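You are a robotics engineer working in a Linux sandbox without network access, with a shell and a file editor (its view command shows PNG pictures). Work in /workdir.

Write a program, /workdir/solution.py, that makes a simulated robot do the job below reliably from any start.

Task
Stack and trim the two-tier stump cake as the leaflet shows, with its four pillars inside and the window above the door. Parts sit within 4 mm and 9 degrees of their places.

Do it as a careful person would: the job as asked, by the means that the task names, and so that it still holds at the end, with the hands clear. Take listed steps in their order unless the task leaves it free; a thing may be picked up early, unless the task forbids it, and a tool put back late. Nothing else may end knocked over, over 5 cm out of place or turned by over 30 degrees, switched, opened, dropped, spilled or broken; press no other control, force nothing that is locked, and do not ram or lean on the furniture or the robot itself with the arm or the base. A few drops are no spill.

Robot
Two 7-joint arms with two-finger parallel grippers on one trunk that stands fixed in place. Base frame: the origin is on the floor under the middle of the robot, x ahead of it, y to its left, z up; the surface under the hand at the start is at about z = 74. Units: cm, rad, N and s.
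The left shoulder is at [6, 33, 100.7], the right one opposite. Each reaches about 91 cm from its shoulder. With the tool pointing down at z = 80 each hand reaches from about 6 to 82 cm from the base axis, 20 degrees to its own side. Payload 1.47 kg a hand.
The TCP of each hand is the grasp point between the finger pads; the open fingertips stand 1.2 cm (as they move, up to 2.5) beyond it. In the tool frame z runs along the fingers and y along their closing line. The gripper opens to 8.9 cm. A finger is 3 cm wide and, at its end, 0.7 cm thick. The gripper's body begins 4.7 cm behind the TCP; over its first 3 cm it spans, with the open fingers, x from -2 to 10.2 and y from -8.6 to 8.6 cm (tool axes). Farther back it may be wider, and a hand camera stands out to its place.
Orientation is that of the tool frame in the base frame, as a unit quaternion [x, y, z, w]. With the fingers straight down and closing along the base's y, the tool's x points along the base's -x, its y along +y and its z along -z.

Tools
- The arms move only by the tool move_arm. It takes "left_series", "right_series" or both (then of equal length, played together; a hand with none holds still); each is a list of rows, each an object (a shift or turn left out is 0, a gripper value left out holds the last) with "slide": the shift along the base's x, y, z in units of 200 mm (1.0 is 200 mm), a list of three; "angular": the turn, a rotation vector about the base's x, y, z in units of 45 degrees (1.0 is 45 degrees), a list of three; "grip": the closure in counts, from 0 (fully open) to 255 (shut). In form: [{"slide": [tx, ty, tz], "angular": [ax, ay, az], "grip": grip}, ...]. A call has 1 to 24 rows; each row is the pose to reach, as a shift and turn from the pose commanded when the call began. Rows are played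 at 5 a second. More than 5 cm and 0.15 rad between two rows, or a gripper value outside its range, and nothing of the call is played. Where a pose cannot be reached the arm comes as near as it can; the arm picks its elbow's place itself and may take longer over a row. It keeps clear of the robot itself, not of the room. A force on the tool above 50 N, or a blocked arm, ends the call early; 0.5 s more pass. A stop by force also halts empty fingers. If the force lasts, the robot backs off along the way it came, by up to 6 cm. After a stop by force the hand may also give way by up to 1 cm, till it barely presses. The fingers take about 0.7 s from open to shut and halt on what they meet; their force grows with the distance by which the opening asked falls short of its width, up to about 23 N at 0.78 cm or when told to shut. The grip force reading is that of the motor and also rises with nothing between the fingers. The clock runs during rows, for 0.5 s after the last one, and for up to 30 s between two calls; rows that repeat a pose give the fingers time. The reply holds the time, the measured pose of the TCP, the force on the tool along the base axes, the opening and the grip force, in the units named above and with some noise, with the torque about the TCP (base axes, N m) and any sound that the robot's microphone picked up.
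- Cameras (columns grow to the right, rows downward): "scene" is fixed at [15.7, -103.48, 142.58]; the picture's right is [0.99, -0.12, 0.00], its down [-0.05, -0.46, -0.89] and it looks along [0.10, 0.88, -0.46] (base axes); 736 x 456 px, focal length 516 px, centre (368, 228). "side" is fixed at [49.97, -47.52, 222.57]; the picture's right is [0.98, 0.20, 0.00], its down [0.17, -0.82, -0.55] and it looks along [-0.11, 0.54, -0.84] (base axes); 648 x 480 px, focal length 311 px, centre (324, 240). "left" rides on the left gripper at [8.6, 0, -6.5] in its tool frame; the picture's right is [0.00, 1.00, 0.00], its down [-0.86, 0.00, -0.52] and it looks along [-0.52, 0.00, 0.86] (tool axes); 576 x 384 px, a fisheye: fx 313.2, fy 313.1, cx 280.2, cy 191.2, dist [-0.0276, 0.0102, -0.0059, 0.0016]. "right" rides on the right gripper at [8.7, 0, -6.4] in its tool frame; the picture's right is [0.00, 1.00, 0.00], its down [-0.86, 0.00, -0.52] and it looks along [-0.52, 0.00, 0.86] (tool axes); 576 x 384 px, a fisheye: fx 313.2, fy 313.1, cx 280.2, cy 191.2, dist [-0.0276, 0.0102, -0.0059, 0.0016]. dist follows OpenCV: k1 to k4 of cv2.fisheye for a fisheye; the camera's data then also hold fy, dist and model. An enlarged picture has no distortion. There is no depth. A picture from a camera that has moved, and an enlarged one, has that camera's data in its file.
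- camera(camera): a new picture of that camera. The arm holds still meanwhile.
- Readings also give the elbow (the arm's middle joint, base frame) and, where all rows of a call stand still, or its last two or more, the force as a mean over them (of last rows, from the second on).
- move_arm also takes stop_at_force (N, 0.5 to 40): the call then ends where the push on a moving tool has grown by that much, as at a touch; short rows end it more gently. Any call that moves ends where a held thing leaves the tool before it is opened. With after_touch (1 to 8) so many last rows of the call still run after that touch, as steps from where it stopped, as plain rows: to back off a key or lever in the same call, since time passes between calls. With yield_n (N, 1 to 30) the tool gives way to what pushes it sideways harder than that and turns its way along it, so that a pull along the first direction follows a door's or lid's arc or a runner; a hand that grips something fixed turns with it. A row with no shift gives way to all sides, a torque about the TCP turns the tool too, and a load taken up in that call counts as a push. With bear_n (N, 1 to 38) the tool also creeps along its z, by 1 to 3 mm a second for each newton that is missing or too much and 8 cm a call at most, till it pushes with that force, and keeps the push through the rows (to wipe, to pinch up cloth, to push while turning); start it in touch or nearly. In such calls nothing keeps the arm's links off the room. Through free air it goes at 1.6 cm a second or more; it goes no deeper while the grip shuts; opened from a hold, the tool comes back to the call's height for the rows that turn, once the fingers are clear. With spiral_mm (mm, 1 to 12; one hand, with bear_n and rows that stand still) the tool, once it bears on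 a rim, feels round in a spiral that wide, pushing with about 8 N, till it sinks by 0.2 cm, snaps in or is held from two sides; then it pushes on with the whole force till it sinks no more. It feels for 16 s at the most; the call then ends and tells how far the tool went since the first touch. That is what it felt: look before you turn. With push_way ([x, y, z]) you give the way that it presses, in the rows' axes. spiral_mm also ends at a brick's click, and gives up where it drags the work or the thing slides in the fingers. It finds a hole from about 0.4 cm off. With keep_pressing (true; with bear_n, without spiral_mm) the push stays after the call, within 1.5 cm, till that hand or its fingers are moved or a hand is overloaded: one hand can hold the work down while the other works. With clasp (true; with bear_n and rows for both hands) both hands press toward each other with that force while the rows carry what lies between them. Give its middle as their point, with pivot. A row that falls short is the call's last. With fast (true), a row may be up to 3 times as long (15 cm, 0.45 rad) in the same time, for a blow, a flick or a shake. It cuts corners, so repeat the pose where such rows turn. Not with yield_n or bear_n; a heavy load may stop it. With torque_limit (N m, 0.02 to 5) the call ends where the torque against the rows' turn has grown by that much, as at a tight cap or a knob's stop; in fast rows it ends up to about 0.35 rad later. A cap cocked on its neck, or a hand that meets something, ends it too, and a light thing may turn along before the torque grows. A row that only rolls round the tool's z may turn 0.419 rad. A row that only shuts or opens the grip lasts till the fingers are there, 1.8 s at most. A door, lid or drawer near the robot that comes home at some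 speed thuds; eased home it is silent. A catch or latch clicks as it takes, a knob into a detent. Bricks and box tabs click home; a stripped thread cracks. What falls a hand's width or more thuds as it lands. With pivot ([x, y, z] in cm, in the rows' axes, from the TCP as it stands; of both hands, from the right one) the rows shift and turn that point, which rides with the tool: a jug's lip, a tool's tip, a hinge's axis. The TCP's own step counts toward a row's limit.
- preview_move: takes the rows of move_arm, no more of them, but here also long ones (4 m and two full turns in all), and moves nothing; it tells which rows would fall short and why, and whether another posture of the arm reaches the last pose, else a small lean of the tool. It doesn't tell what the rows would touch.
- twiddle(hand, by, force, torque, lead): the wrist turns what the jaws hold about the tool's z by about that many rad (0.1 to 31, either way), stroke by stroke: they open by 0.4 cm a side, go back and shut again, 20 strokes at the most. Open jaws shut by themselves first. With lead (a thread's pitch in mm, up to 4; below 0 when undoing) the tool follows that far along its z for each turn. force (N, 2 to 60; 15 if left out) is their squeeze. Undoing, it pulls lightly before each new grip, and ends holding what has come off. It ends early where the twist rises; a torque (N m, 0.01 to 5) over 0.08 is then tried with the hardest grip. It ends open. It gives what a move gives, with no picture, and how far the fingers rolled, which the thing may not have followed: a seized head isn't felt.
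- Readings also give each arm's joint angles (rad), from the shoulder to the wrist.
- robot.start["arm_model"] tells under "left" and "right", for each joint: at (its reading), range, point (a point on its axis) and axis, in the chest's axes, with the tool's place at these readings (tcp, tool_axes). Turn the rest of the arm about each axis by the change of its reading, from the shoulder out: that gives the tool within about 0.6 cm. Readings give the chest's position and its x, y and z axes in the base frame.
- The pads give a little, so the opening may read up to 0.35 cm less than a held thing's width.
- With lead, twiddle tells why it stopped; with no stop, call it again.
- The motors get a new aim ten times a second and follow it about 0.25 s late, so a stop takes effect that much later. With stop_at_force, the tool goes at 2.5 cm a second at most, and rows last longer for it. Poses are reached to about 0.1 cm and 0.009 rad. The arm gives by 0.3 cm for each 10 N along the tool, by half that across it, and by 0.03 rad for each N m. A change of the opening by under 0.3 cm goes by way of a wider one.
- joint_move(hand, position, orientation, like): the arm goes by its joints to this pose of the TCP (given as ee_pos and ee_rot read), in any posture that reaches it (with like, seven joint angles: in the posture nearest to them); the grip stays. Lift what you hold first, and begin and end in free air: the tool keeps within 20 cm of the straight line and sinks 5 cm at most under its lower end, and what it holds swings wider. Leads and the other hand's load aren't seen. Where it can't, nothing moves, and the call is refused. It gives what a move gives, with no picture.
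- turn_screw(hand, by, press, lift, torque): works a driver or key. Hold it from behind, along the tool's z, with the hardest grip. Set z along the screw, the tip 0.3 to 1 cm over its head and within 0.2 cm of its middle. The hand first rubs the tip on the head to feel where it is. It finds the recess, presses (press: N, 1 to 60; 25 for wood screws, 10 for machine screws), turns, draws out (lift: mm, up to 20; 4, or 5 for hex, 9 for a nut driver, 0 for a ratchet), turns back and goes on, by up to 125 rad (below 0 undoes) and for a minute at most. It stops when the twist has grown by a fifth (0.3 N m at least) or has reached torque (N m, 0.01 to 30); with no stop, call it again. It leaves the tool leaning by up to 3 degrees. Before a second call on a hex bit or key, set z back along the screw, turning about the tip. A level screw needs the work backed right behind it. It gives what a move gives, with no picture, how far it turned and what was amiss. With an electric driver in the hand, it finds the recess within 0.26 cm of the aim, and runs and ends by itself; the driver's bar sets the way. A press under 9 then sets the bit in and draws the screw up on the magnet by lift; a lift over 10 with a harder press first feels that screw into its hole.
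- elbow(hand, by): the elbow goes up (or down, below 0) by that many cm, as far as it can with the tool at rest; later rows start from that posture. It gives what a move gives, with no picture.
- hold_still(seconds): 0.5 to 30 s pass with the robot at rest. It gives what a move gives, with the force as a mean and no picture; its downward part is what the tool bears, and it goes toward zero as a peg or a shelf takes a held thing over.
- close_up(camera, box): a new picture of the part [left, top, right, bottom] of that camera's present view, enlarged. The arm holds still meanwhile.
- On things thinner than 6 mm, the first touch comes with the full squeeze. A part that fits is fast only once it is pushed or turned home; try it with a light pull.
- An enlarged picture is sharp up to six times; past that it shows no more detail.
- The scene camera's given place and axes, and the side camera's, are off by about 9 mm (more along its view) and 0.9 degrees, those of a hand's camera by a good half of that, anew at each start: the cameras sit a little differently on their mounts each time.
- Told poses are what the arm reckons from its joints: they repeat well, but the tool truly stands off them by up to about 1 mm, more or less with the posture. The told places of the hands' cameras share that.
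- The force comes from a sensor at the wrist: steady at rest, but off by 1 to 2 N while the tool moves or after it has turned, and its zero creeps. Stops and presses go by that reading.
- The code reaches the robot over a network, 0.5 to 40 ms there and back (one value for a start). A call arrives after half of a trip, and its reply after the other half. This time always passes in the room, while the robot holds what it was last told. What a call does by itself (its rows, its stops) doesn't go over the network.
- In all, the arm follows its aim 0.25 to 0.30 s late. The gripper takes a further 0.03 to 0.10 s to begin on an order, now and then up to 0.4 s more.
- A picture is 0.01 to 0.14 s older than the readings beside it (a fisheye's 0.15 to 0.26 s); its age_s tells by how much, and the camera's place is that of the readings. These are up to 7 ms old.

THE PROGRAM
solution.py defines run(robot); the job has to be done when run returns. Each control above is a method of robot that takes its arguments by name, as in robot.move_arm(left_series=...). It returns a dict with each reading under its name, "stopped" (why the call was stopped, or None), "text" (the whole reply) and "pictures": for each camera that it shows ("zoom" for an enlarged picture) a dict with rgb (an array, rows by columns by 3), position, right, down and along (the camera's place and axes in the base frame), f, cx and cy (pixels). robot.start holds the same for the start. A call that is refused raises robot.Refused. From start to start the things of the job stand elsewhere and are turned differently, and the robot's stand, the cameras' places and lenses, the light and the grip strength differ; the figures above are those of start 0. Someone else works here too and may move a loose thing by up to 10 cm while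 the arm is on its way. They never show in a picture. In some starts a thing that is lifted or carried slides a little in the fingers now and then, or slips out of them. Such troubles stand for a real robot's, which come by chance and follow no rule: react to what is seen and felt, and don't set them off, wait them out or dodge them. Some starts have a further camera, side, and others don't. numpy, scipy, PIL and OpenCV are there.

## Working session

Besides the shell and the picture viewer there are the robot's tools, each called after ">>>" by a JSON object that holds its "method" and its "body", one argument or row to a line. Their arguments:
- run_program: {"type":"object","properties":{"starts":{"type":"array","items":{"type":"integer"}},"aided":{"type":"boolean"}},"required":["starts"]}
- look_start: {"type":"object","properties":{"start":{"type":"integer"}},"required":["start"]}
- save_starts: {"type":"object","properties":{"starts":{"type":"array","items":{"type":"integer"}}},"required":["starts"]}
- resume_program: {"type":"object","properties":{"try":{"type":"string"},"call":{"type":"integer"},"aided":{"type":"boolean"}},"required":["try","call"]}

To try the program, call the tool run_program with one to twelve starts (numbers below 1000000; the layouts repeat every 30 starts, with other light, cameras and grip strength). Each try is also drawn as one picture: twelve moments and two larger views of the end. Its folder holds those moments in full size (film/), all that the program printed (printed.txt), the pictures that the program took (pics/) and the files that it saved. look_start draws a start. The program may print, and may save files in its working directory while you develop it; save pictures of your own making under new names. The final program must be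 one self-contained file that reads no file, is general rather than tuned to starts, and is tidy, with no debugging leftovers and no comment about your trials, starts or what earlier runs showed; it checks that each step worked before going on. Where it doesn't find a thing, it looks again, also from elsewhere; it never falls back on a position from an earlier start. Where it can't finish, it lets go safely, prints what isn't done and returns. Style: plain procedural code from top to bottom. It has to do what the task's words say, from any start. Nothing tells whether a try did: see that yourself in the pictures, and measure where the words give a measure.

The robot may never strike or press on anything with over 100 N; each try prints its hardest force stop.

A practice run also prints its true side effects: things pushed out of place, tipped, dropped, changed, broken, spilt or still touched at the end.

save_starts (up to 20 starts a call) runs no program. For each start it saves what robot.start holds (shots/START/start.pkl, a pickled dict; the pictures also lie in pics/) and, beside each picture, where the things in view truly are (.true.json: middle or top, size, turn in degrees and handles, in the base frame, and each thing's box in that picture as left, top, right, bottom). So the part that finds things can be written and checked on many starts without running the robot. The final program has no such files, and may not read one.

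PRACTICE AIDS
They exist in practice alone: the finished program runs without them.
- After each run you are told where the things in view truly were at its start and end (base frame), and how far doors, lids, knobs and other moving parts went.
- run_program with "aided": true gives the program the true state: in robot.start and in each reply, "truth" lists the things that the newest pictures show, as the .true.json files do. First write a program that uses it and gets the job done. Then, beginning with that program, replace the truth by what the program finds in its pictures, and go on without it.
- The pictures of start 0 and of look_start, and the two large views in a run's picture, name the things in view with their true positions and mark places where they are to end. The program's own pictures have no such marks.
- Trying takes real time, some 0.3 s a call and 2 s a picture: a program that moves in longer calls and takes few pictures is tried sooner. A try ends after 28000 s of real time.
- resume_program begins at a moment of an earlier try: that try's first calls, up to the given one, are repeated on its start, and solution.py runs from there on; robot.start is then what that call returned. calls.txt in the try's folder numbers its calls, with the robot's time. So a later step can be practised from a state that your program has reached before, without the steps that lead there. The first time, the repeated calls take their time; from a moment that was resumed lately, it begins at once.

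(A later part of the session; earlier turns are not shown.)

```bash
cd /workdir/dev; cat src/a_base.py; cat wrap.py
```

```text
"""Stack and trim the two-tier stump cake.

The hand cameras are calibrated on the cake's holes. Each part is then found by its colour,
measured by fitting its outline, gripped, measured again in the fingers, felt into its hole
or slot and checked in a picture. Units are cm, N and degrees; joint angles are in rad.
A pose is a 4 x 4 matrix, a shape is a list of convex solids.
"""
import itertools
import math

import cv2
import numpy as np
from numpy.linalg import inv, norm
from scipy import ndimage
from scipy.optimize import least_squares
from scipy.spatial import ConvexHull
from scipy.spatial.transform import Rotation

HANDS = ("right", "left")
state = {}


# ---------------------------------------------------------------- poses and solids

def shift(x=0.0, y=0.0, z=0.0):
    pose = np.eye(4)
    pose[:3, 3] = x, y, z
    return pose


def turn(x=0.0, y=0.0, z=0.0):
    """The pose that turns by a rotation vector."""
    pose = np.eye(4)
    pose[:3, :3] = cv2.Rodrigues(np.radians([x, y, z], dtype=float))[0]
    return pose


def turn_of(pose):
    return np.degrees(Rotation.from_matrix(pose[..., :3, :3]).as_rotvec())


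def motion(six):
    return shift(*six[:3]) @ turn(*six[3:6])


def apply(pose, points):
    return np.asarray(points, float) @ pose[:3, :3].T + pose[:3, 3]


def tilt_of(pose):
    return math.degrees(math.acos(np.clip(pose[2, 2], -1, 1)))


def heading_of(pose):
    return math.degrees(math.atan2(pose[1, 0], pose[0, 0]))


def aim(heading, pitch=0.0, roll=0.0):
    """Fingers down, the camera looking toward heading, the fingers leaning that way by pitch."""
    return turn(z=heading) @ turn(y=-pitch) @ turn(x=roll) @ np.diag([-1.0, 1, -1, 1])


def box(xs, ys, zs):
    return np.array(list(itertools.product(xs, ys, zs)), float)


def lathe(profile, x=0.0, y=0.0, sides=24):
    """Corners of a round body, from (radius, height) pairs."""
    angles = np.arange(sides) * 2 * math.pi / sides
    return np.array([(x + r * math.cos(a), y + r * math.sin(a), z) for r, z in profile for a in angles])


def shelf(half_width, half_depth, middle, layers):
    """Corners of an elliptic plate that is cut off at y = 0, from (height, inset) pairs."""
    cut = math.asin(-middle / half_depth)
    return np.array([((half_width - inset) * math.cos(a), middle + (half_depth - inset) * math.sin(a), z)
                     for a in np.linspace(math.pi - cut, 2 * math.pi + cut, 20) for z, inset in layers])


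def arch(layers):
    """Corners of the door's round-topped plate, from (depth, inset) pairs."""
    return np.array([corner for y, inset in layers for a in np.linspace(0, math.pi, 11)
                     for corner in (((1.78 - inset) * math.cos(a), y, z)
                                    for z in (inset - 2.71, 0.69 + (1.78 - inset) * math.sin(a)))])


def solid(colour, *corners, sharp=True):
    """A convex solid. The outline of a sharp one is exact enough to be fitted to pictures."""
    corners = np.vstack(corners)
    middle = (corners.min(0) + corners.max(0)) / 2
    return dict(colour=colour, corners=corners, sharp=sharp, middle=middle,
                size=norm(corners - middle, axis=1).max(),
                planes=np.unique(ConvexHull(corners).equations.round(5), axis=0))


def hole(x, y, z, radius):
    return solid("dark", lathe([(radius, z), (radius, z + 0.005)], x, y))


def moved(piece, change):
    return solid(piece["colour"], apply(change, piece["corners"]), sharp=piece["sharp"])


def placed(shape, pose):
    return [(pose, piece) for piece in shape]


def cast(bodies, eye, rays):
    """For each ray, the index of the first of the placed solids that it meets, and how far away."""
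    first, far = np.full(len(rays), -1), np.full(len(rays), np.inf)
    for index, (pose, piece) in enumerate(bodies):
        origin = (eye - pose[:3, 3]) @ pose[:3, :3]
        to_middle = piece["middle"] - origin
        along = rays @ (pose[:3, :3] @ to_middle)
        near = np.flatnonzero(along ** 2 > to_middle @ to_middle - piece["size"] ** 2)
        if len(near):
            normals, offsets = piece["planes"][:, :3], piece["planes"][:, 3]
            slope = rays[near] @ (pose[:3, :3] @ normals.T) + 1e-12
            meet = -(normals @ origin + offsets) / slope
            enter = np.where(slope < 0, meet, -np.inf).max(1)
            hit = (enter > 0) & (enter < far[near]) & (enter < np.where(slope > 0, meet, np.inf).min(1))
            first[near[hit]], far[near[hit]] = index, enter[hit]
    return first, far


def clearance(points, bodies, radii=0.0, enough=4.0):
    """The least distance, up to enough, between some points or balls and the placed solids."""
    least = enough
    radii = np.broadcast_to(radii, len(points))
    low, high = (points - radii[:, None]).min(0), (points + radii[:, None]).max(0)
    for pose, piece in bodies:
        middle = pose[:3, :3] @ piece["middle"] + pose[:3, 3]
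        if norm(middle - np.clip(middle, low, high)) > piece["size"] + least:
            continue
        near = ((points - middle) ** 2).sum(1) < (piece["size"] + max(least, 0) + radii) ** 2
        if near.any():
            local = (points[near] - pose[:3, 3]) @ pose[:3, :3]
            outside = (local @ piece["planes"][:, :3].T + piece["planes"][:, 3]).max(1)
            least = min(least, (outside - radii[near]).min())
    return least


def skin(piece, spacing):
    """Points spread over the surface of a solid."""
    found = [piece["corners"]]
    for a, b, c in piece["corners"][ConvexHull(piece["corners"]).simplices]:
        n = math.ceil(2 * max(norm(a - b), norm(b - c), norm(c - a)) / spacing)
        found.append([a + (b - a) * i / n + (c - a) * j / n for i in range(n + 1) for j in range(n + 1 - i)])
    found = np.vstack(found)
    first = np.unique(np.floor(found / spacing), axis=0, return_index=True)[1]
    return found[np.union1d(first, np.arange(len(piece["corners"])))]


# ---------------------------------------------------------------- shapes of the things

CAKE_HEIGHT = 10.2
PILLAR_HOLES = [(-2.103, 4.208), (2.103, 4.208), (-2.103, 0.0), (2.103, 0.0)]
TOADSTOOL_HOLES = [(-5.205, -5.413), (5.011, -5.611)]
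CAKE_HOLES = [(x, y, 0) for x, y in PILLAR_HOLES + TOADSTOOL_HOLES]
CANDLE_HOLES = [(0.0, -1.4), (-2.4, 0.4), (2.4, 0.4)]
DOOR_SLOT = shift(0, -9.3, -6.2)
FUNGUS_SLOTS = [turn(z=angle) @ shift(0, -radius, height)
                for angle, radius, height in ((68.0, 9.35, -6.06), (45.5, 9.3, -3.33), (-45.5, 9.22, -3.87))]
TIER_SEAT = shift(0, 2.104, 0.15)
TIER_HEIGHT = 6.3
RACK_PLACES = {"pillar": [(x, 2.8) for x in (-7.8, -2.6, 2.6, 7.8)], "candle": [(x, -2.8) for x in (-3.0, 1.0, 5.0)]}
RACK_FLOOR, RACK_TOP = 0.5, 2.8

TAB = [solid("plain", box((-0.78, 0.78), (0, 2.32), zs), box((-0.48, 0.48), (2.78,), zs), sharp=sharp)
       for zs, sharp in (((0.21, 0.23), True), ((-0.21, 0.21), False), ((-0.23, -0.21), True))]
SHAPES = {
    "cake": [solid("plain", lathe([(9.35, -9), (9.35, 0)], sides=40), sharp=False),
             solid("plain", lathe([(13, -CAKE_HEIGHT), (13, -9)], sides=48), sharp=False)]
    + [hole(x, y, 0, 1.09) for x, y in PILLAR_HOLES] + [hole(x, y, 0, 0.46) for x, y in TOADSTOOL_HOLES],
    "tier": [solid("white", lathe([(6, 0.28), (6, 0.3)], sides=64)),
             solid("plain", lathe([(6, 0), (6, 0.28)], sides=32), sharp=False),
             solid("plain", lathe([(4.47, 0.3), (4.47, TIER_HEIGHT)], sides=32), sharp=False)]
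    + [hole(x, y, TIER_HEIGHT, 0.625) for x, y in CANDLE_HOLES],
    "pillar": [solid("white", lathe([(0.8, 0), (0.9, 0.1), (0.9, 9.05), (0.8, 9.15)])),
               hole(0, 0, 9.15, 0.68), hole(0, 0, -0.005, 0.68)],
    "candle": [solid("yellow", lathe([(0.33, 0), (0.45, 0.3), (0.45, 7.0), (0.25, 7.5)], sides=16)),
               solid("plain", lathe([(0.07, 7.5), (0.07, 8.25)], sides=6))],
    "door": [solid("teal", arch(((0, 0.06), (-0.06, 0), (-0.94, 0), (-1, 0.06)))),
             solid("plain", box((-1.95, 1.95), (-2.72, -1.06), (-2.7, -2.07)))] + TAB,
    "fungus": [solid("orange", shelf(1.9, 1.43, -1.01, ((0.61, 0), (0.74, 0)))),
               solid("rust", shelf(1.06, 0.8, -0.56, ((0.74, 0), (0.88, 0)))),
               solid("plain", shelf(2.38, 1.79, -1.27, ((-0.55, 0.05), (-0.5, 0), (0.48, 0), (0.61, 0.13))))] + TAB,
    "toadstool": [solid("red", lathe([(1.38, 2.19), (1.61, 2.44), (1.58, 2.89), (1.39, 3.39), (0.89, 3.79), (0.1, 3.93)])),
                  solid("white", lathe([(0.81, 0), (0.86, 0.5), (0.62, 2.19)], sides=16)),
                  solid("plain", lathe([(0.06, -2.13), (0.28, -1.71), (0.28, 0)], sides=12))],
    "rack": [solid("plain", box((-11.5, 11.5), (-5, 5), (0, RACK_TOP)))],
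    "ring": [solid("plain", lathe([(4.3, 0), (4.3, 4)]), sharp=False)],
    "room": [solid("table", box((-60, 20), (-150, 150), (-5, 0))),
             solid("wall", box((19.5, 25), (-150, 150), (0, 100))),
             solid("wall", box((0, 20), (-21.5, 21.5), (0,)), box((18.3, 20), (-21.5, 21.5), (27,)))],
}
SHAPES["upturned"] = [solid("wafer", TAB[2]["corners"] - (0, 0, 0.01))] + SHAPES["fungus"][:-1]

FULL_OPEN = 8.88
FINGER = [solid("hand", box((-1.55, 1.55), (0, 0.85), (0,)), box((-1.55, 1.55), (0, 1.55), (-1.6, -4.1))),
          solid("hand", box((-1.45, 1.45), (0, 1.9), (-4.1,)), box((-1.45, 1.45), (0, 4.4), (-8.3, -9.5)))]
PALM = [solid("hand", box((-2.3, 2.3), (-5, 5), (-4.7,)), box((-3.8, 3.8), (-5.2, 5.2), (-9, -16))),
        solid("hand", box((7.2, 11), (-1.6, 1.6), (-10, -6.3)), box((3, 8), (-1.6, 1.6), (-13,))),
        solid("hand", box((-5.8, -3), (-1.7, 1.7), (-12.2, -7.8)))]
FINGER_SKIN = np.vstack([skin(FINGER[0], 0.6), skin(FINGER[1], 1.3)])
PALM_SKIN = np.vstack([skin(piece, 1.6) for piece in PALM])
LENS = np.array([[0, -0.8562, -0.5167, 8.65], [1, 0, 0, 0], [0, -0.5167, 0.8562, -6.45], [0, 0, 0, 1]])


def fingertip(opening):
    """How far the fingertips stand beyond the TCP: they swing on links."""
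    return math.sqrt(5.5 ** 2 - (3.5465 - (FULL_OPEN - opening) / 2) ** 2) - 3.004


def finger_poses(opening):
    return [turn(z=side) @ shift(0, opening / 2, fingertip(opening)) for side in (0, 180)]


def hand_skin(opening):
    return np.vstack([PALM_SKIN] + [apply(pose, FINGER_SKIN) for pose in finger_poses(opening)])


# ================================================================ DEV ONLY
import pickle as _pk, time as _tm, os as _os, traceback as _tb, functools as _ft, sys as _sys
_L=dict(n=0,calls=[],lines=[],depth=0,t0=_tm.time(),truth={},ims=0,treal=0.0)
_OUT=_os.environ.get('DEVOUT','.')
def _log(*a):
    _L['lines'].append('%4d %5.0f '%(_L['n'],state.get('readings',{}).get('time_s',0))+' '*_L['depth']+' '.join(str(x) for x in a))
def _r(v,n=2): return np.round(np.asarray(v,float),n).tolist()
def _ps(T): return None if T is None else '%s h%.1f t%.1f'%(_r(T[:3,3]),math.degrees(math.atan2(T[1,0],T[0,0])),tilt_of(T))
def _six(D): return _r(D[:3,3])+_r(turn_of(D),1)
_call0=call
def call(control,**kw):
    t=_tm.time(); _L['n']+=1
    try: r=_call0(control,**kw)
    except Exception as e:
        _L['calls'].append((control,kw,('refused',str(e)))); _log('REFUSED',control,str(e)[:200]); raise
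    _L['treal']+=_tm.time()-t
    _L['calls'].append((control,kw,{k:(v if k!='pictures' else {a:{c:d for c,d in b.items() if c!='rgb'} for a,b in v.items()}) for k,v in r.items()}))
    if r['stopped']:
        h='left' if 'left_series' in kw or kw.get('hand')=='left' else 'right'
        _log('stop',str(r['stopped'])[:90] if 'changed by as much' not in r['stopped'] else 'touch',kw.get('stop_at_force'),_r(tool_of(h)[:3,3]),'F',r.get(h+'_wrist_force'))
    for l in r['text'].split('\n'):
        if 'sound' in l.lower() or 'thud' in l or 'heard' in l: _log('SOUND',l[:150])
    return r
_L['fits']=[]; _L['pics']=[]
def _slim(p): return {k:v for k,v in p.items() if k!='rgb' and isinstance(k,str) and k not in COLOURS}
def _kind(shape): return next((k for k,v in SHAPES.items() if v is shape),shape)
_rp0=read_picture
def read_picture(*a):
    p=_rp0(*a); p['n']=_L['n']; _L['pics'].append(_slim(p)); return p
_fit0=fit
def fit(pics,shape,pose,sigma,others=(),reach=0.6,axes=None):
    P,q=_fit0(pics,shape,pose,sigma,others,reach,axes)
    who=_sys._getframe(1).f_code.co_name
    if who=='best_fit': who=_sys._getframe(2).f_code.co_name+'+'
    if who!='recognise' and not any(f['n']==_L['n'] and f['who']==who for f in _L['fits'][-1:]):
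        _L['fits'].append(dict(n=_L['n'],who=who,pics=[_slim(p) for p in pics],kind=_kind(shape),pose=pose,sigma=sigma,others=list(others),reach=reach,axes=axes,out=P,q=q,tint=state['table tint']))
    if who not in('recognise',):
        A=pose if axes is None else axes
        _log('fit',who,_six(inv(A)@P@inv(pose)@A),'sup %.2f'%q)
        _save(pics[-1],shape,P,others,who)
    return P,q
def _save(pic,shape,P,others,who):
    im=np.ascontiguousarray(pic['rgb'][...,::-1].clip(0,255).astype(np.uint8))
    e=find_edges(pic,shape,P,list(others),0.12)
    if e:
        w=apply(P,e['points'])
        for u,r,k in zip(project(pic,w),misfit(e,w),e['worth']):
            cv2.circle(im,tuple(np.round(u*4).astype(int)),6 if pic['dist'] is None else 2,(0,255,0) if abs(r)<.07 and k>.12 else (255,0,255),-1,cv2.LINE_AA,2)
    cv2.imwrite(_OUT+'/f%04d_%s.jpg'%(_L['n'],who),im,[1,85])
def _trace(name,show=None,pre=None):
    f=globals()[name]
    def g(*a,**k):
        if pre: _log(name,pre(*a,**k))
        _L['depth']+=1
        try: r=f(*a,**k)
        finally: _L['depth']-=1
        s=show(r,*a,**k) if show else r
        if s is not None: _log(name,'->',s)
        return r
    globals()[name]=g
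def _rec(r,thing,look,pics,mid):
    _save(pics[-1],thing['shape'],r[0],[],'rec%d'%_L['ims']); _L['ims']+=1
    return '%s %s %.2f n%d'%(look,_ps(r[0]),r[1],len(pics))
_trace('recognise',_rec)
_ls0=least_squares
def least_squares(*a):
    o=_ls0(*a); _log('cost %.0f'%o.cost); return o
_trace('calibrate',lambda r,c:'%s %s '%(r,_ps(c['pose']))+' '.join('%s %s'%(_six(state['mount'][h]),_r(state['bias'][h])) for h in HANDS))
_trace('find_tier',lambda r,k,p,*a,**kw:'%s %s %.2f'%(k,_ps(r[0]),r[1]) if _L['depth']!=1 or state['surveys'] else None)
_trace('find_rack',lambda r,*a:str(_ps(r)))
_trace('find_leaflet',lambda r,*a:_ps(r))
_trace('find_ring',lambda r,*a:str(_ps(r)))
_trace('find_boards',lambda r,*a:[(_ps(p),_r(s[0]['corners'][-1,:2]*2,1)) for p,s in r])
_trace('free_move',lambda r,h,g:None if r else 'FAILED %s to %s from %s'%(h,_ps(g),_ps(tool_of(h))))
_trace('go_to_best',lambda r,*a:None if r else 'FAILED')
_trace('plan_for',lambda r,t,g:'NONE' if r is None else '%s fam%d c%.1f final %s w%.1f pick %s put %s'%(r['hand'],r['grip']['family'],r['cost'],r['final'],r['grip']['opening'],_ps(t['pose']@r['grip']['tool']),_ps(r['target']@r['grip']['tool'])))
_MID={'door':('door',(0,0,-.1)),'fungus':('fungus',(0,-.125,.15)),'toadstool':('toadstool',(0,0,.92)),'pillar':('pillar',(0,0,4.575)),'tier':('small',(0,0,2.65)),'candle':('candle',(0,0,3.75)),'cake':('large',(0,0,-5.1))}
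def _err(kind,P):
    T=next((c[2]['truth'] for c in _L['calls'][::-1] if c[0] in('camera','close_up') and 'truth' in c[2]),None)
    if T is None or P is None: return ''
    T=[t for t in (T['things'] if isinstance(T,dict) else T) if _MID[kind][0] in t['name'] and 'board' not in t['name']]
    if not T: return 'unseen'
    c=apply(P,_MID[kind][1]); t=min(T,key=lambda t:norm(c-t['centre']))
    return 'ERR %s yaw %.0f/%.0f tilt %.0f/%.0f'%(_r(c-t['centre']),math.degrees(math.atan2(P[1,0],P[0,0])),t['yaw'],tilt_of(P),t['tilt'])
_trace('grasp',lambda r,t,h,g:'%s open %.2f gf %.1f at %s %s'%(r,opening_of(h),state['readings'][h+'_grip_force'],_ps(t['pose']),_err(t['kind'],t['pose'])))
_trace('measure_held',lambda r,t,g:'%s %s'%(r,_err(t['kind'],tool_of(t['held'][0])@t['held'][1])))
_trace('measure_base',lambda r,b,*a:'%s %s'%(r,_err(b['kind'],b['pose'])))
_trace('sits',lambda r,t,h,g:'%s %s %s'%(r if r=='home' else 'FALSE '+str(r),_six(inv(g)@t['pose']),_err(t['kind'],t['pose'])))
_fi0=feel_in
def feel_in(t,g,goal,d):
    for line in _fi0(t,g,goal,d):
        _log('feel_in -> in at %s'%_six(inv(goal)@tool_of(t['held'][0])@t['held'][1])); yield line
    _log('feel_in -> FAILED')
_trace('push_home',lambda r,t,g,goal,*a:'%s end %s'%(r,_six(inv(goal)@tool_of(t['held'][0])@t['held'][1])))
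for _n in('inspect','locate','insert','measure_anew','lift','glide','swing'): _trace(_n,lambda r,*a,**k:None if r else 'FALSE')
_trace('push_clear',lambda r,t:_ps(t['pose']),lambda t:_ps(t['pose']))
_trace('take_stock',lambda r:None,lambda:'')
_trace('set_down',lambda r,*a:None,lambda t,g,p,*a:_ps(p))
_trace('fit_part',lambda r,*a:None if r else 'FAILED',lambda k,b,s:'=== '+k)
_L.update(step=0,skip=0,resume=None)
_fp0=fit_part
def fit_part(*a):
    _L['step']+=1
    if _L['step']<=_L['skip']: return True
    _pk.dump((_L['step'],_L['n'],dict({k:v for k,v in state.items() if k not in('robot','survey','readings')},readings={k:v for k,v in state['readings'].items() if k!='pictures'},first={h:dict(_slim(p),rgb=p['rgb'].astype(np.uint8)) for h,p in state['first'].items()})),open(_OUT+'/state_%04d.pkl'%_L['n'],'wb'))
    return _fp0(*a)
_prep0=prepare
def prepare(robot):
    if not _L['resume']: return _prep0(robot)
    step,_L['n0'],s=_pk.load(open(_L['resume'],'rb')); _L['skip']=step-1
    s.setdefault('bias',{h:np.zeros(7) for h in HANDS}); state.update(s); state['robot']=robot; state['readings'].update(robot.start)
    for t in state['things']:
        if t['kind'] in SHAPES: t['shape']=SHAPES[t['kind']]
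        t.setdefault('moves',0); t.setdefault('pushes',0); t.setdefault('rough',False); t.setdefault('lost',None)
    return True
_run0=run
def run(robot):
    try: _run0(robot)
    except BaseException: _log(_tb.format_exc()); print(_tb.format_exc()[-700:])
    open(_OUT+'/log.txt','w').write('\n'.join(_L['lines'])+'\n')
    _pk.dump((_L['calls'],robot.start),open(_OUT+'/calls.pkl','wb'))
    _pk.dump(_L['fits'],open(_OUT+'/fits.pkl','wb'))
    _pk.dump(dict(pics=[_slim(p) for p in _L['pics']],tint=state['table tint'],mount=state['mount'],bias=state['bias'],table=state['table']),open(_OUT+'/pics.pkl','wb'))
    bad=[l[11:].strip()[:60] for l in _L['lines'] if any(w in l for w in('FAIL','FALSE','REFUSED','NONE','False','SOUND'))]
    print('calls',_L['n'],'sim %.0f real %.0f robot %.0f'%(state['readings']['time_s'],_tm.time()-_L['t0'],_L['treal']),'flags',len(bad),bad[:4])
```

```bash
cd /workdir/dev; cat src/d_find.py
```

```text
# ---------------------------------------------------------------- finding the things

CELL = 0.2
HOLES = {"cake": [(PILLAR_HOLES, 1.09), (TOADSTOOL_HOLES, 0.46)], "tier": [(CANDLE_HOLES, 0.625)]}
# For each look of a loose part: the turns in which it can rest, and the usual area of its first colour.
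RESTING = {
    "door": [turn(x=angle) for angle in (0, -43, 112)] + [turn(y=angle) for angle in (-90, 90)],
    "fungus": [turn()],
    "upturned": [turn(y=180)],
    "toadstool": [turn(x=73), turn(), turn(x=160)],
    "candle": [turn(x=90)],
    "pillar": [turn(x=90)],
}
AREAS = {"door": 14.0, "fungus": 5.5, "upturned": 4.0, "toadstool": 5.5}


def add_thing(kind, pose=None, shape=None, base=None):
    thing = dict(kind=kind, pose=pose, shape=shape or SHAPES[kind], base=base,
                 held=None, done=False, rough=False, lost=None, moves=0, pushes=0, misses=[])
    state["things"].append(thing)
    return thing


def things_of(*kinds):
    return [thing for thing in state["things"] if thing["kind"] in kinds]


def move_thing(thing, pose):
    """Gives a thing a new pose and takes along what stands on it."""
    for rider in state["things"]:
        if rider["base"] is thing:
            move_thing(rider, pose @ inv(thing["pose"]) @ rider["pose"])
    thing["pose"] = pose


def grid_of(xs, ys, cell=CELL):
    x, y = np.meshgrid(np.arange(*xs, cell), np.arange(*ys, cell))
    return np.stack([x, y, 0 * x], -1)


def from_above(pic, image, grid, height, bodies=()):
    """A picture's image laid on a level plane, and where that plane is in plain sight."""
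    points, eye = grid + (0, 0, height), pic["pose"][:3, 3]
    pixels, sights = project(pic, points), (points[::3, ::3] - eye).reshape(-1, 3)
    lengths = norm(sights, axis=1)
    free = cast(pic["fingers"] + list(bodies), eye, sights / lengths[:, None])[1] > lengths - 0.5
    free = free.reshape(points[::3, ::3].shape[:2]).repeat(3, 0).repeat(3, 1)[:grid.shape[0], :grid.shape[1]]
    return sample(image, pixels), free & within(pic, pixels)


def mean_of(layers, least=1):
    """The mean of (image, in sight) pairs, counting at least so many of them."""
    return sum(image * seen for image, seen in layers) / np.maximum(sum(seen * 1.0 for _, seen in layers), least)


def colour_map(pics, colour, grid, heights, bodies=()):
    return mean_of([from_above(pic, likeness(pic, colour), grid, z, bodies) for pic in pics for z in heights])


def hole_map(pics, radius, grid, height):
    """How much each place on a plane looks like a dark hole of a radius."""
    disc = cv2.getStructuringElement(cv2.MORPH_ELLIPSE, (2 * round(radius / CELL) + 5,) * 2)
    layers = []
    for pic in pics:
        bright, seen = from_above(pic, np.log(pic["rgb"][..., 0] + 12), grid, height)
        darker = cv2.morphologyEx(bright, cv2.MORPH_BLACKHAT, disc).clip(0, 0.9)
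        layers.append((cv2.GaussianBlur(darker, (0, 0), 0.55 * radius / CELL), seen))
    return np.sqrt(mean_of(layers))


def best_match(layers, grid, yaws):
    """The level pose at which the (map, spots, weight) layers have the highest mean, and that mean."""
    best, pad, (rows, columns) = (-1.0, None), round(10 / CELL), grid.shape[:2]
    padded = [np.pad(image * weight / len(spots), pad).astype(np.float32) for image, spots, weight in layers]
    for yaw in yaws:
        total = np.zeros((rows, columns), np.float32)
        for image, (_, spots, _) in zip(padded, layers):
            for i, j in np.round(np.array(spots) @ turn(z=yaw)[:2, :2].T / CELL + pad).astype(int):
                total += image[j:j + rows, i:i + columns]
        if total.max() > best[0]:
            best = total.max(), shift(*grid.reshape(-1, 3)[total.argmax()]) @ turn(z=yaw)
    return best[1], best[0] / sum(weight for _, _, weight in layers)


def find_tier(kind, pics, grid, heights, yaws=np.arange(0, 360, 2.5)):
    """The large or the small tier by the pattern of its holes, with its top at one of some heights."""
    found = []
    for height in heights:
        layers = [(hole_map(pics, radius, grid, height), spots, len(spots)) for spots, radius in HOLES[kind]]
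        if kind == "tier":
            moss = cv2.dilate(colour_map(pics, "moss", grid, [height]), np.ones((3, 3)))
            layers.append((moss, lathe([(3.95, 0)], sides=16)[:, :2], 2))
        pose, score = best_match(layers, grid, yaws)
        found.append((shift(z=height - (TIER_HEIGHT if kind == "tier" else 0)) @ pose, score))
    return max(found, key=lambda entry: entry[1])


def find_rack(pics, grid, rack):
    """The rack, by what stands in it and by its empty holes. None if it isn't seen."""
    riders = [thing for thing in state["things"] if thing["base"] is rack]
    bodies, table = obstacles(rack, *riders), state["table"]
    layers = [(np.maximum(colour_map(pics, SHAPES[kind][0]["colour"], grid, table + np.array(heights), bodies),
                          hole_map(pics, radius, grid, table + RACK_TOP)), RACK_PLACES[kind], weight)
              for kind, heights, radius, weight in (("pillar", (4, 6, 8), 1.05, 2), ("candle", (3.5, 5, 6.3), 0.55, 3))]
    pose, score = best_match(layers, grid, np.arange(0, 360, 2.0))
    shape = rack["shape"] + [moved(piece, inv(rack["pose"]) @ thing["pose"]) for thing in riders for piece in thing["shape"]]
    return fit(pics, shape, shift(z=table) @ pose, (1, 1, 0.01, 0.03, 0.03, 3), bodies)[0] if score > 0.35 else None


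def find_leaflet(pics, cake):
    """The middle of the leaflet's lower edge: where a white sheet, 42 wide, begins behind the cake."""
    x, y = cake["pose"][:2, 3]
    grid = grid_of((x + 5, x + 40), (y - 40, y + 40), 0.5)
    layers = [from_above(pic, likeness(pic, "white"), grid, state["table"], obstacles(*things_of("room"))) for pic in pics]
    vote = np.where(np.any([seen for _, seen in layers], axis=0), np.minimum(mean_of(layers) - 0.25, 0.25), 0.0)
    sheet = np.zeros((97, 17))
    sheet[6:-6, 2:8], sheet[6:-6, 8:] = -1, 0.7
    sheet[:6, 8:] = sheet[-6:, 8:] = -2
    scores = ndimage.correlate(vote, sheet, mode="constant")[50:-50, 14:-14]
    return shift(*grid[50:-50, 14:-14].reshape(-1, 3)[scores.argmax()][:2], state["table"])


def find_boards(pics, grid):
    """The flat marble boards, as low slabs that the fingers should keep off."""
    bodies = obstacles(*things_of("board", "door", "fungus", "toadstool"))
    grey = colour_map(pics, "white", grid, [state["table"] + 0.8], bodies) > 0.45
    grey = cv2.morphologyEx(grey.astype(np.uint8), cv2.MORPH_CLOSE, np.ones((5, 5)))
    grey = cv2.morphologyEx(grey, cv2.MORPH_OPEN, cv2.getStructuringElement(cv2.MORPH_ELLIPSE, (13, 13)))
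    boards = []
    for contour in cv2.findContours(grey, cv2.RETR_EXTERNAL, cv2.CHAIN_APPROX_SIMPLE)[0]:
        (i, j), sides, yaw = cv2.minAreaRect(contour)
        a, b = (np.array(sides) + 1) * CELL / 2
        if 4 < min(a, b) < 6.5 and max(a, b) < 14:
            pose = shift(grid[0, 0, 0] + i * CELL, grid[0, 0, 1] + j * CELL, state["table"]) @ turn(z=yaw)
            boards.append((pose, [solid("board", box((-a, a), (-b, b), (0, 0.8)))]))
    return boards


def on_table(point, margin=0.0):
    """Whether a point is over the part of the table that the arms can serve."""
    return margin - 44 < point[0] - things_of("room")[0]["pose"][0, 3] < 19.5 - margin and abs(point[1]) < 72 - margin


def blobs(pic, kind):
    """Places of the patches in a picture that have the colour and about the size of a loose part."""
    patches = cv2.morphologyEx((likeness(pic, SHAPES[kind][0]["colour"]) > 0.5).astype(np.uint8),
                               cv2.MORPH_OPEN, np.ones((2, 2) if pic["dist"] is not None else (5, 5)))
    count, _, sizes, middles = cv2.connectedComponentsWithStats(patches)
    if count < 2:
        return []
    eye, rays = pic["pose"][:3, 3], rays_of(pic, middles[1:])
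    bodies = obstacles(*[thing for thing in things_of(*RESTING) if not thing["done"] and not thing["base"]])
    first, far = cast(bodies + pic["fingers"], eye, rays)
    found = []
    for thing in things_of(kind):
        if thing["done"] or thing["base"]:
            first[norm(np.cross(rays, apply(thing["pose"], thing["shape"][0]["middle"]) - eye), axis=1) < 2] = -1
    for ray, index, distance, pixels in zip(rays, first, far, sizes[1:, cv2.CC_STAT_AREA]):
        if 0 <= index < len(bodies) and bodies[index][1]["colour"] in ("table", "board", "plain", "dark"):
            distance -= (2.5 if kind == "door" else 1.2) / max(0.3, -ray[2])
            share = pixels * (distance / pic["f"][0]) ** 2 / AREAS[kind]
            if 0.2 < share < 1.9 and on_table(eye + ray * distance):
                found.append((eye + ray * distance, min(share, 1.0)))
    return found


def sightings(pics, kind):
    """The places where pictures show a loose part that isn't yet done, the likeliest first."""
    groups = []
    for point, weight in sorted((blob for pic in pics for blob in blobs(pic, kind)), key=lambda blob: -blob[1]):
        group = next((group for group in groups if norm(group[0][0][:2] - point[:2]) < 3), None)
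        if group is None:
            groups.append([(point, weight)])
        else:
            group.append((point, weight))
    groups.sort(key=lambda group: -sum(weight ** 2 for _, weight in group))
    return [np.average([point for point, _ in group], 0, [weight for _, weight in group]) for group in groups]


def ground_of(grid, bodies):
    """A grid laid over the tops of some solids and into the rack's holes."""
    eye, rack = np.array([50, 0, 1e4]), things_of("rack")[0]
    sights = (grid + (0, 0, state["table"]) - eye).reshape(-1, 3)
    rays = sights / norm(sights, axis=1, keepdims=True)
    tops = (eye[2] + rays[:, 2] * cast(bodies, eye, rays)[1]).clip(state["table"]).reshape(grid.shape[:2])
    for place in apply(rack["pose"], [(x, y, 0) for places in RACK_PLACES.values() for x, y in places]):
        tops[(norm(grid[..., :2] - place[:2], axis=2) < 1.4) & (tops < place[2] + RACK_TOP + 0.1)] = place[2] + RACK_FLOOR
    return np.dstack([grid[..., :2], tops])


def circling(image, radius):
    """A map's values at eight places around each of its cells."""
    return [np.roll(image, (j, i), (0, 1)) for i, j in np.round(lathe([(radius / CELL, 0)], sides=8)[:, :2]).astype(int)]


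def find_standing(kind, pics, grid):
    """The (pose, score) of places where a pillar's bright rim or a candle's shaft shows that it stands on end."""
    bodies, total, views = obstacles(), 0, 0
    ground = ground_of(grid, bodies)
    for pic in pics:
        if kind == "pillar":
            white, seen = from_above(pic, likeness(pic, "white"), ground, 9.15, bodies)
            bright = from_above(pic, np.log(pic["rgb"].mean(2) + 12), ground, 9.15)[0]
            rim, white = (circling(cv2.dilate(image, np.ones((2, 2))), 0.8) for image in (bright, white))
            score = ((np.min(rim, 0) - np.max(circling(bright, 0.25), 0)) / 0.6).clip(0, 1) * np.mean(white, 0)
        else:
            layers = [from_above(pic, likeness(pic, "yellow", True), ground, z, bodies) for z in (2.6, 3.9, 5.2, 6.5)]
            shaft, seen = mean_of(layers), np.all([seen for _, seen in layers], 0)
            score = (shaft - np.mean(circling(shaft, 1.2), 0)).clip(0)
        total, views = total + cv2.dilate(score * seen, np.ones((3, 3))), views + seen
    scores = cv2.blur(total / np.sqrt(np.maximum(views, 2)), (3, 3)) / 1.6
    peaks = (scores == ndimage.maximum_filter(scores, 15)) & (scores > 0.33)
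    return [(shift(*place), score) for place, score in zip(ground[peaks], scores[peaks])
            if clearance(place[None] + (0, 0, 4), bodies) > 0.2]


def find_lying(kind, pics, grid):
    """The (pose, score) of places where a narrow bar of a pillar's or a candle's colour shows that it lies."""
    shape, bodies, found = SHAPES[kind], obstacles(), []
    radius, _, length = shape[0]["corners"].max(0)
    disc = cv2.getStructuringElement(cv2.MORPH_ELLIPSE, (2 * round(radius / CELL) + 7,) * 2)
    along = list(itertools.product(np.linspace(-0.45, 0.45, 9) * length, (-radius / 2, radius / 2)))
    beyond = [(-0.7 * length, 0), (0.7 * length, 0)]
    for height in state["table"] + radius + np.array([0, 1, 2, RACK_TOP, CAKE_HEIGHT]):
        layers = []
        for pic in pics:
            blue, seen = from_above(pic, np.log(pic["rgb"][..., 2] + 12), grid, height, bodies)
            ridge = cv2.morphologyEx(blue, cv2.MORPH_TOPHAT if kind == "pillar" else cv2.MORPH_BLACKHAT, disc)
            layers.append(((ridge / 0.4).clip(0, 1) * from_above(pic, likeness(pic, shape[0]["colour"]), grid, height)[0], seen))
        bars = mean_of(layers, 2)
        for _ in range(2):
            place, score = best_match([(bars, along, 1.5), (bars, beyond, -0.5)], grid, range(0, 180, 6))
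            bars[norm(grid - place[:3, 3], axis=2) < length / 2] = 0
            pose = shift(z=height) @ place @ turn(y=90) @ shift(z=-length / 2)
            pose, support = fit(pics, shape, pose, (1, 1, 1, 15, 15, 1), bodies)
            if score * support ** 0.5 > 0.4 and clearance(apply(pose, [shape[0]["middle"]]), bodies) > 0:
                found.append((level_spin(kind, pose), score * support ** 0.5))
    return found


def afloat(shape, pose, slack):
    """1 for a pose that keeps a shape above the table, within slack, and less for one that sinks it."""
    return math.exp(min(0, corners_of(shape, pose)[:, 2].min() + slack - state["table"]) / 2)


def level_spin(kind, pose):
    """A round part's pose, spun about its own axis so that its y axis is level."""
    if kind in ("door", "fungus", "tier") or not 15 < tilt_of(pose) < 172:
        return pose
    return pose @ turn(z=math.degrees(math.atan2(pose[2, 1], pose[2, 0])))


def recognise(thing, look, pics, middle):
    """The pose of a loose part whose coloured piece is at about middle, and how well it fits."""
    shape, others = SHAPES[look], obstacles(thing, *things_of("room", "board"))
    around, guesses = middle + box(*[(-4.5, 4.5)] * 2, (-1, 1)), []
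    for rest in RESTING[look]:
        poses = [shift(*middle) @ turn(z=yaw) @ rest @ shift(*-shape[0]["middle"]) for yaw in range(0, 360, 15)]
        guesses += [(colour_match(pics, shape, pose, others, around) * afloat(shape, pose, 1.5), pose) for pose in poses]
    fits = []
    for _, guess in sorted(guesses, key=lambda guess: -guess[0]):
        if len(fits) < 5 and all(norm(turn_of(guess @ inv(tried))) > 35 for _, _, tried in fits):
            pose, _ = fit(pics, shape, guess, (1, 1, 1, 25, 25, 25), others, reach=1.0)
            pose, support = fit(pics, shape, pose, (1, 1, 1, 25, 25, 25), others, reach=0.4)
            fits.append((support * colour_match(pics, shape, pose, others, around) ** 0.5 * afloat(shape, pose, 0.8), pose, guess))
    score, pose, _ = max(fits, key=lambda entry: entry[0])
    return level_spin(thing["kind"], pose), score


def inspect(thing):
    """Looks from two or more sides at a loose part and measures it. False if it isn't there."""
    look = "upturned" if thing["kind"] == "fungus" and tilt_of(thing["pose"]) > 100 else thing["kind"]
    point = apply(thing["pose"], SHAPES[look][0]["middle"])
    looks, pics, normal, push = [], [], 0.02 * np.eye(3), 0.02 * point
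    while len(pics) < 3 and len(looks) - len(pics) < 2:
        pic = view(HANDS, point + lathe([(5.0, 0)], sides=8), looks, skip=[thing])
        if not pic:
            break
        looks.append(pic)
        if look == "upturned" and any(norm(place[:2] - point[:2]) < 4.5 for place, _ in blobs(pic, "fungus")):
            thing["pose"] = shift(*thing["pose"][:3, 3]) @ turn(z=heading_of(thing["pose"]) + 180)
            return inspect(thing)
        near = [place for place, _ in blobs(pic, look) if norm(place[:2] - point[:2]) < 4.5]
        if near:
            pics.append(pic)
            eye = pic["pose"][:3, 3]
            ray = min(near, key=lambda place: norm(place - point)) - eye
            across = np.eye(3) - np.outer(ray, ray) / (ray @ ray)
            normal, push = normal + across, push + across @ eye
            point = np.linalg.solve(normal, push)
        if near and len(pics) > 1:
            pose, score = recognise(thing, look, pics, point)
            if score > (0.65 if len(pics) == 2 else 0.45):
                thing["pose"] = pose
                return True
    return False


def table_grid():
    wall = things_of("room")[0]["pose"][0, 3] + 19.5
    return grid_of((wall - 62, wall - 1), (-72, 72))


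def survey():
    """Plain pictures of the whole table, from both hands."""
    wall, pics = things_of("room")[0]["pose"][0, 3] + 19.5, []
    nudge = np.array([(0, 0), (5, -7), (-4, 7)][state["surveys"] % 3])
    state["surveys"] += 1
    for hand in sorted(HANDS, key=lambda hand: abs(tool_of(hand)[1, 3])):
        side = 1 if hand == "left" else -1
        places = [(wall - back, across * side) for back, across in ((42, 14), (20, 34), (42, 46))]
        for place in [thing["lost"] + (4, 8 * side) for thing in state["things"] if thing["lost"] is not None] + places:
            target = np.r_[place + nudge, state["table"]]
            choices = [(abs(math.sin(math.radians(heading))) * 4 + abs(pitch + 15) / 15 + (distance - 36) / 6,
                        viewpoint(target, distance, heading, pitch))
                       for heading, pitch, distance in itertools.product(range(0, 360, 20), (-15, 0, 15), (36, 42))]
            if go_to_best([hand], choices):
                pics.append(snap(hand))
    return pics


def hole_places(thing):
    """Points around a tier's holes, but for those that something stands over."""
    holes = [piece for piece in thing["shape"] if piece["colour"] == "dark"]
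    free = [piece for piece in holes if clearance(apply(thing["pose"], [piece["middle"] + (0, 0, 1)]), obstacles(thing)) > 0]
    return corners_of(free or holes, thing["pose"], 0.8 if len(free) > 2 else 1.2)


def hole_views(hand, cake):
    """Pictures of the cake's holes from many sides, each with the holes' pixels and cm per pixel there."""
    ways = np.array(list(itertools.product(range(0, 360, 30), (-32, -10, 14), (-22, 0, 22), (23, 34))), float)
    marks = np.c_[np.cos(np.radians(ways[:, 0])), np.sin(np.radians(ways[:, 0])), ways[:, 1:] / (28, 28, 14)]
    used, seen = [], []
    while len(seen) < 6 and len(used) < 14:
        middle = apply(cake["pose"], (0, -0.7, 0))
        poses = [viewpoint(middle, distance, heading, pitch, roll) for heading, pitch, roll, distance in ways]
        novelty = np.min([norm(marks - marks[k], axis=1) for k in used], axis=0) if used else 0 * ways[:, 0]
        if not go_to_best([hand], list(zip(-4 * novelty, poses))):
            break
        used.append(int(np.argmin([norm(pose - tool_of(hand)) for pose in poses])))
        pic = zoom(hand, hole_places(cake))
        grid = grid_of(middle[0] + np.array([-12, 12]), middle[1] + np.array([-12, 12]))
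        pose, score = find_tier("cake", [pic], grid, [middle[2]])
        pose, support = fit([pic], cake["shape"], pose, (1, 1, 1, 3, 3, 3), reach=0.4)
        if score > 0.5 and support > 0.7 and norm(pose[:2, 3] - cake["pose"][:2, 3]) < 2.5:
            pixels = project(pic, apply(pose, CAKE_HOLES))
            seen.append((pic, pixels, within(pic, pixels, 20) * norm(middle - pic["pose"][:3, 3]) / pic["f"][0]))
        elif (pose := find_cake([snap(hand)], 0.65)) is not None:
            cake["pose"] = pose
    return seen


def calibrate(cake):
    """Finds the cake, how the hand cameras sit and how the joints read off. False if the pictures disagree."""
    seen = {hand: hole_views(hand, cake) for hand in HANDS}
    likely = np.tile([0.45, 0.45, 0.8] + [0.35] * 3 + [0.06] * 7, 2)

    def errors(x):
        places, misses = apply(cake["pose"] @ shift(*x[:3]) @ turn(z=x[3]), CAKE_HOLES), []
        for hand, own in zip(HANDS, x[4:].reshape(2, 13)):
            for pic, pixels, scale in seen[hand]:
                pose = drift(hand, pic["joints"], own[6:]) @ pic["told"] @ motion(own[:6])
                misses.append((project(dict(pic, pose=pose), places) - pixels) * scale[:, None] / 0.02)
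        return np.r_[np.ravel(misses), x[4:] / likely]

    best = least_squares(errors, np.zeros(30))
    if best.cost > 250 or min(len(views) for views in seen.values()) < 4:
        return False
    cake["pose"] = cake["pose"] @ shift(*best.x[:3]) @ turn(z=best.x[3])
    for hand, own in zip(HANDS, best.x[4:].reshape(2, 13)):
        state["mount"][hand], state["bias"][hand] = motion(own[:6]), own[6:]
    return True


def find_cake(pics, least):
    """The large tier by its holes, or by the small tier's once that covers them. None if it scores too low."""
    known, top = things_of("cake")[0]["pose"], state["table"] + CAKE_HEIGHT
    grid, yaws = grid_of((25, 85), (-36, 36)), np.arange(0, 360, 2.5)
    if known is not None:
        grid = grid_of(known[0, 3] + np.array([-20, 20]), known[1, 3] + np.array([-20, 20]))
        yaws = heading_of(known) + np.arange(-35, 36, 2.5)
    if any(tier["done"] for tier in things_of("tier")):
        pose, score = find_tier("tier", pics, grid, [top + TIER_SEAT[2, 3] + TIER_HEIGHT], yaws)
        pose = pose @ inv(TIER_SEAT)
    else:
        pose, score = find_tier("cake", pics, grid, [top], yaws)
    if score < least:
        return None
    return pose if known is None or norm(pose[:2, 3] - known[:2, 3]) > 1 else known


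def find_ring(pics):
    """The pastry ring by its bright rim. None if it isn't seen."""
    grid = table_grid()
    rim = colour_map(pics, "white", grid, [state["table"] + 4], obstacles(*things_of("ring")))
    rim = np.sqrt(cv2.morphologyEx(rim.astype(np.float32), cv2.MORPH_TOPHAT, np.ones((5, 5))).clip(0))
    pose, score = best_match([(rim, lathe([(4.15, 0)])[:, :2], 1)], grid, [0])
    return shift(z=state["table"]) @ pose if score > 0.25 else None


def take_stock():
    """Surveys the table and notes where everything is that isn't yet on the cake."""
    pics, grid = survey(), table_grid()
    room, cake, tier, rack, ring = (things_of(kind)[0] for kind in ("room", "cake", "tier", "rack", "ring"))
    pose = find_cake(pics, 0.65)
    if pose is not None:
        move_thing(cake, pose)
    if not tier["done"] and not tier["held"]:
        heights = np.array([4, 2.5, 1] + ([CAKE_HEIGHT + 0.8] if state["surveys"] > 1 else []))
        pose, score = find_tier("tier", pics, grid, state["table"] + TIER_HEIGHT + heights)
        tier["pose"] = pose if score > 0.52 else None
        if score > 0.52 and abs(pose[2, 3] - state["table"] - 4) < 0.5:
            ring["pose"] = shift(*pose[:2, 3], state["table"])
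        elif ring["pose"] is None:
            ring["pose"] = find_ring(pics)
    pose = find_rack(pics, grid, rack)
    if pose is not None:
        move_thing(rack, pose)
    if state["surveys"] == 1:
        room["pose"] = find_leaflet(pics, cake)
    state["things"] = [thing for thing in state["things"] if thing["kind"] != "board"]
    for pose, shape in find_boards(pics, grid):
        add_thing("board", pose, shape)
    for kind in ("door", "fungus", "toadstool", "pillar", "candle"):
        loose = [thing for thing in things_of(kind) if not (thing["done"] or thing["base"] or thing["held"])]
        for thing in loose:
            thing["pose"], thing["rough"] = None, True
        found = find_standing(kind, pics, grid) + find_lying(kind, pics, grid) if loose and kind in RACK_PLACES else []
        for look in [kind] + ["upturned"] * (kind == "fungus" and state["surveys"] > 1) if loose and kind in AREAS else ():
            for point in sightings(pics, look)[:len(loose) + 2]:
                showing = [pic for pic in pics if any(norm(point - place) < 3.5 for place, _ in blobs(pic, look))]
                found += [recognise(loose[0], look, showing, point)] if showing else []
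        places = state["places"][kind] = []
        for pose, _ in sorted(found, key=lambda entry: -entry[1]):
            if all(norm(apply(pose - other, SHAPES[kind][0]["middle"])) > 1.5 for other in places):
                places.append(pose)
        for thing in loose:
            thing["pose"] = places.pop(0) if places else None
```

```bash
cd /workdir/runs; ls -d 029_start104*; ls 029_start104*/state*; grep -n "=== door" -A70 029_start104*/log.txt | cut -c1-210 | grep -v " fit " | head -70
```

```text
029_start104
029_start104/state_0066.pkl
029_start104/state_0095.pkl
029_start104/state_0121.pkl
029_start104/state_0147.pkl
029_start104/state_0173.pkl
029_start104/state_0218.pkl
029_start104/state_0701.pkl
029_start104/state_0832.pkl
029_start104/state_0950.pkl
029_start104/state_1046.pkl
029_start104/state_1116.pkl
101: 218   337 fit_part === door
102- 229   352    recognise -> door [56.94, 22.79, 77.0] h87.3 t16.3 0.93 n2
103- 229   352  plan_for -> left fam41 c4.9 final False w2.2 pick [57.16, 21.82, 80.36] h87.3 t163.7 put [53.59, 45.52, 80.16] h-0.0 t180.0
105- 237   367  grasp -> True open 0.96 gf 13.3 at [56.96, 22.82, 77.01] h87.5 t16.1 ERR [-0.03, -0.05, -0.09] yaw 88/87 tilt 16/16
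106- 239   370  set_down [53.59, 45.98, 76.69] h0.0 t0.0
107- 242   375     INJECTED drop door [56.09, 35.93, 84.95] h40.4 t7.3
108- 242   375    glide -> FALSE
109- 242   375   free_move -> FAILED left to [53.62, 45.49, 84.2] h-0.1 t179.7 from [56.47, 35.13, 88.39] h40.3 t172.4
110- 249   384    recognise -> door [60.32, 37.18, 77.91] h122.9 t93.1 0.43 n2
111- 252   389    recognise -> door [60.71, 36.75, 76.83] h-116.6 t60.1 0.45 n3
112- 252   389  plan_for -> left fam46 c13.4 final False w2.2 pick [59.93, 34.61, 79.47] h178.4 t126.3 put [44.35, 47.77, 78.99] h43.4 t126.3
118- 256   402  grasp -> False open 2.15 gf 0.0 at [60.71, 36.75, 76.83] h-116.6 t60.1 ERR [2.13, -2.95, 0.88] yaw -117/126 tilt 60/112
119- 263   411    recognise -> door [58.62, 39.66, 75.81] h125.7 t111.7 0.96 n2
120- 263   411  plan_for -> NONE
121- 263   411  push_clear [58.62, 39.66, 75.81] h125.7 t111.7
122- 263   411  push_clear -> [58.62, 39.66, 75.81] h125.7 t111.7
123- 263   411  take_stock 
124- 289   457   find_tier -> tier [64.58, 4.92, 84.33] h-90.0 t0.0 0.78
126- 289   457   find_rack -> [67.68, 32.96, 73.98] h-89.3 t0.0
127- 289   457   find_boards -> [('[54.61, 30.37, 73.98] h76.0 t0.0', [10.2, 10.1]), ('[52.14, -22.99, 73.98] h16.5 t0.0', [10.2, 24.2])]
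128- 289   457   recognise -> door [58.66, 39.7, 75.8] h125.8 t112.5 0.70 n2
129- 289   457   recognise -> fungus [47.42, -13.79, 75.48] h-109.4 t4.8 0.39 n4
130- 289   457   recognise -> fungus [43.76, -25.44, 74.59] h-31.7 t0.6 0.41 n3
131- 289   457   recognise -> fungus [44.38, 15.47, 74.66] h81.4 t0.5 0.49 n2
132- 289   457   recognise -> upturned [43.75, -25.42, 74.56] h148.1 t173.9 0.28 n3
133- 289   457   recognise -> upturned [47.39, -13.69, 75.39] h65.8 t162.2 0.18 n4
134- 289   457   recognise -> upturned [69.62, 21.16, 76.56] h-88.0 t177.1 0.19 n2
135- 289   457   recognise -> upturned [44.3, 15.35, 74.62] h-89.5 t159.6 0.18 n2
136- 289   457   recognise -> upturned [72.92, -5.39, 76.19] h-127.6 t168.2 0.21 n1
137- 289   457   recognise -> toadstool [50.59, 39.49, 74.88] h-133.0 t75.2 0.60 n2
138- 289   457   recognise -> toadstool [86.2, 32.1, 73.56] h153.2 t74.8 0.54 n1
139- 298   480    recognise -> door [58.61, 39.61, 75.79] h125.8 t111.6 0.95 n2
140- 298   480  plan_for -> NONE
141- 298   480  push_clear [58.61, 39.61, 75.79] h125.8 t111.6
142- 298   480  push_clear -> [58.61, 39.61, 75.79] h125.8 t111.6
143- 298   480  take_stock 
144- 319   519   find_tier -> tier [64.58, 4.92, 84.33] h-95.0 t0.0 0.65
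146- 319   519   find_rack -> [67.66, 32.93, 73.98] h-89.3 t0.0
147- 319   519   find_boards -> [('[54.58, 30.45, 73.98] h76.0 t0.0', [10.2, 10.1]), ('[52.14, -22.92, 73.98] h16.6 t0.0', [10.2, 24.2])]
148- 319   519   recognise -> door [58.66, 39.66, 75.9] h125.9 t112.3 0.53 n3
149- 319   519   recognise -> fungus [47.42, -13.77, 75.45] h-108.5 t3.5 0.42 n5
150- 319   519   recognise -> fungus [44.41, 15.56, 74.75] h81.6 t1.5 0.55 n4
151- 319   519   recognise -> fungus [43.78, -25.36, 74.62] h-32.9 t3.9 0.34 n4
152- 319   519   recognise -> upturned [43.74, -25.41, 74.6] h147.6 t175.2 0.23 n5
153- 319   519   recognise -> upturned [47.4, -13.77, 75.43] h72.1 t175.7 0.30 n4
154- 319   519   recognise -> upturned [44.35, 15.55, 74.72] h-98.5 t178.2 0.23 n5
155- 319   519   recognise -> upturned [64.51, 32.98, 76.71] h-26.0 t150.5 0.26 n2
156- 319   519   recognise -> upturned [65.96, 19.74, 77.31] h120.5 t153.9 0.35 n1
157- 319   519   recognise -> toadstool [50.68, 39.42, 74.84] h-130.3 t73.0 0.66 n3
158- 319   519   recognise -> toadstool [85.46, 32.06, 74.23] h153.3 t69.9 0.77 n1
159- 328   547    recognise -> door [58.64, 39.62, 75.82] h125.5 t111.1 0.92 n2
160- 328   547  plan_for -> NONE
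161- 328   547  push_clear [58.64, 39.62, 75.82] h125.5 t111.1
162- 328   547   go_to_best -> FAILED
163- 328   547  push_clear -> [58.64, 39.62, 75.82] h125.5 t111.1
164- 328   547  take_stock 
165- 349   582   find_tier -> tier [64.58, 4.92, 84.33] h-95.0 t0.0 0.74
167- 349   582   find_rack -> [67.68, 32.95, 73.98] h-89.3 t0.0
168- 349   582   find_boards -> [('[54.59, 30.4, 73.98] h76.0 t0.0', [10.2, 10.1]), ('[52.12, -22.96, 73.98] h16.6 t0.0', [10.2, 24.3])]
169- 349   582   recognise -> door [58.68, 39.67, 75.87] h126.2 t111.6 0.64 n2
170- 349   582   recognise -> fungus [43.77, -25.38, 74.61] h-32.6 t3.2 0.31 n5
171- 349   582   recognise -> fungus [47.41, -13.76, 75.5] h-109.9 t1.9 0.46 n3
```

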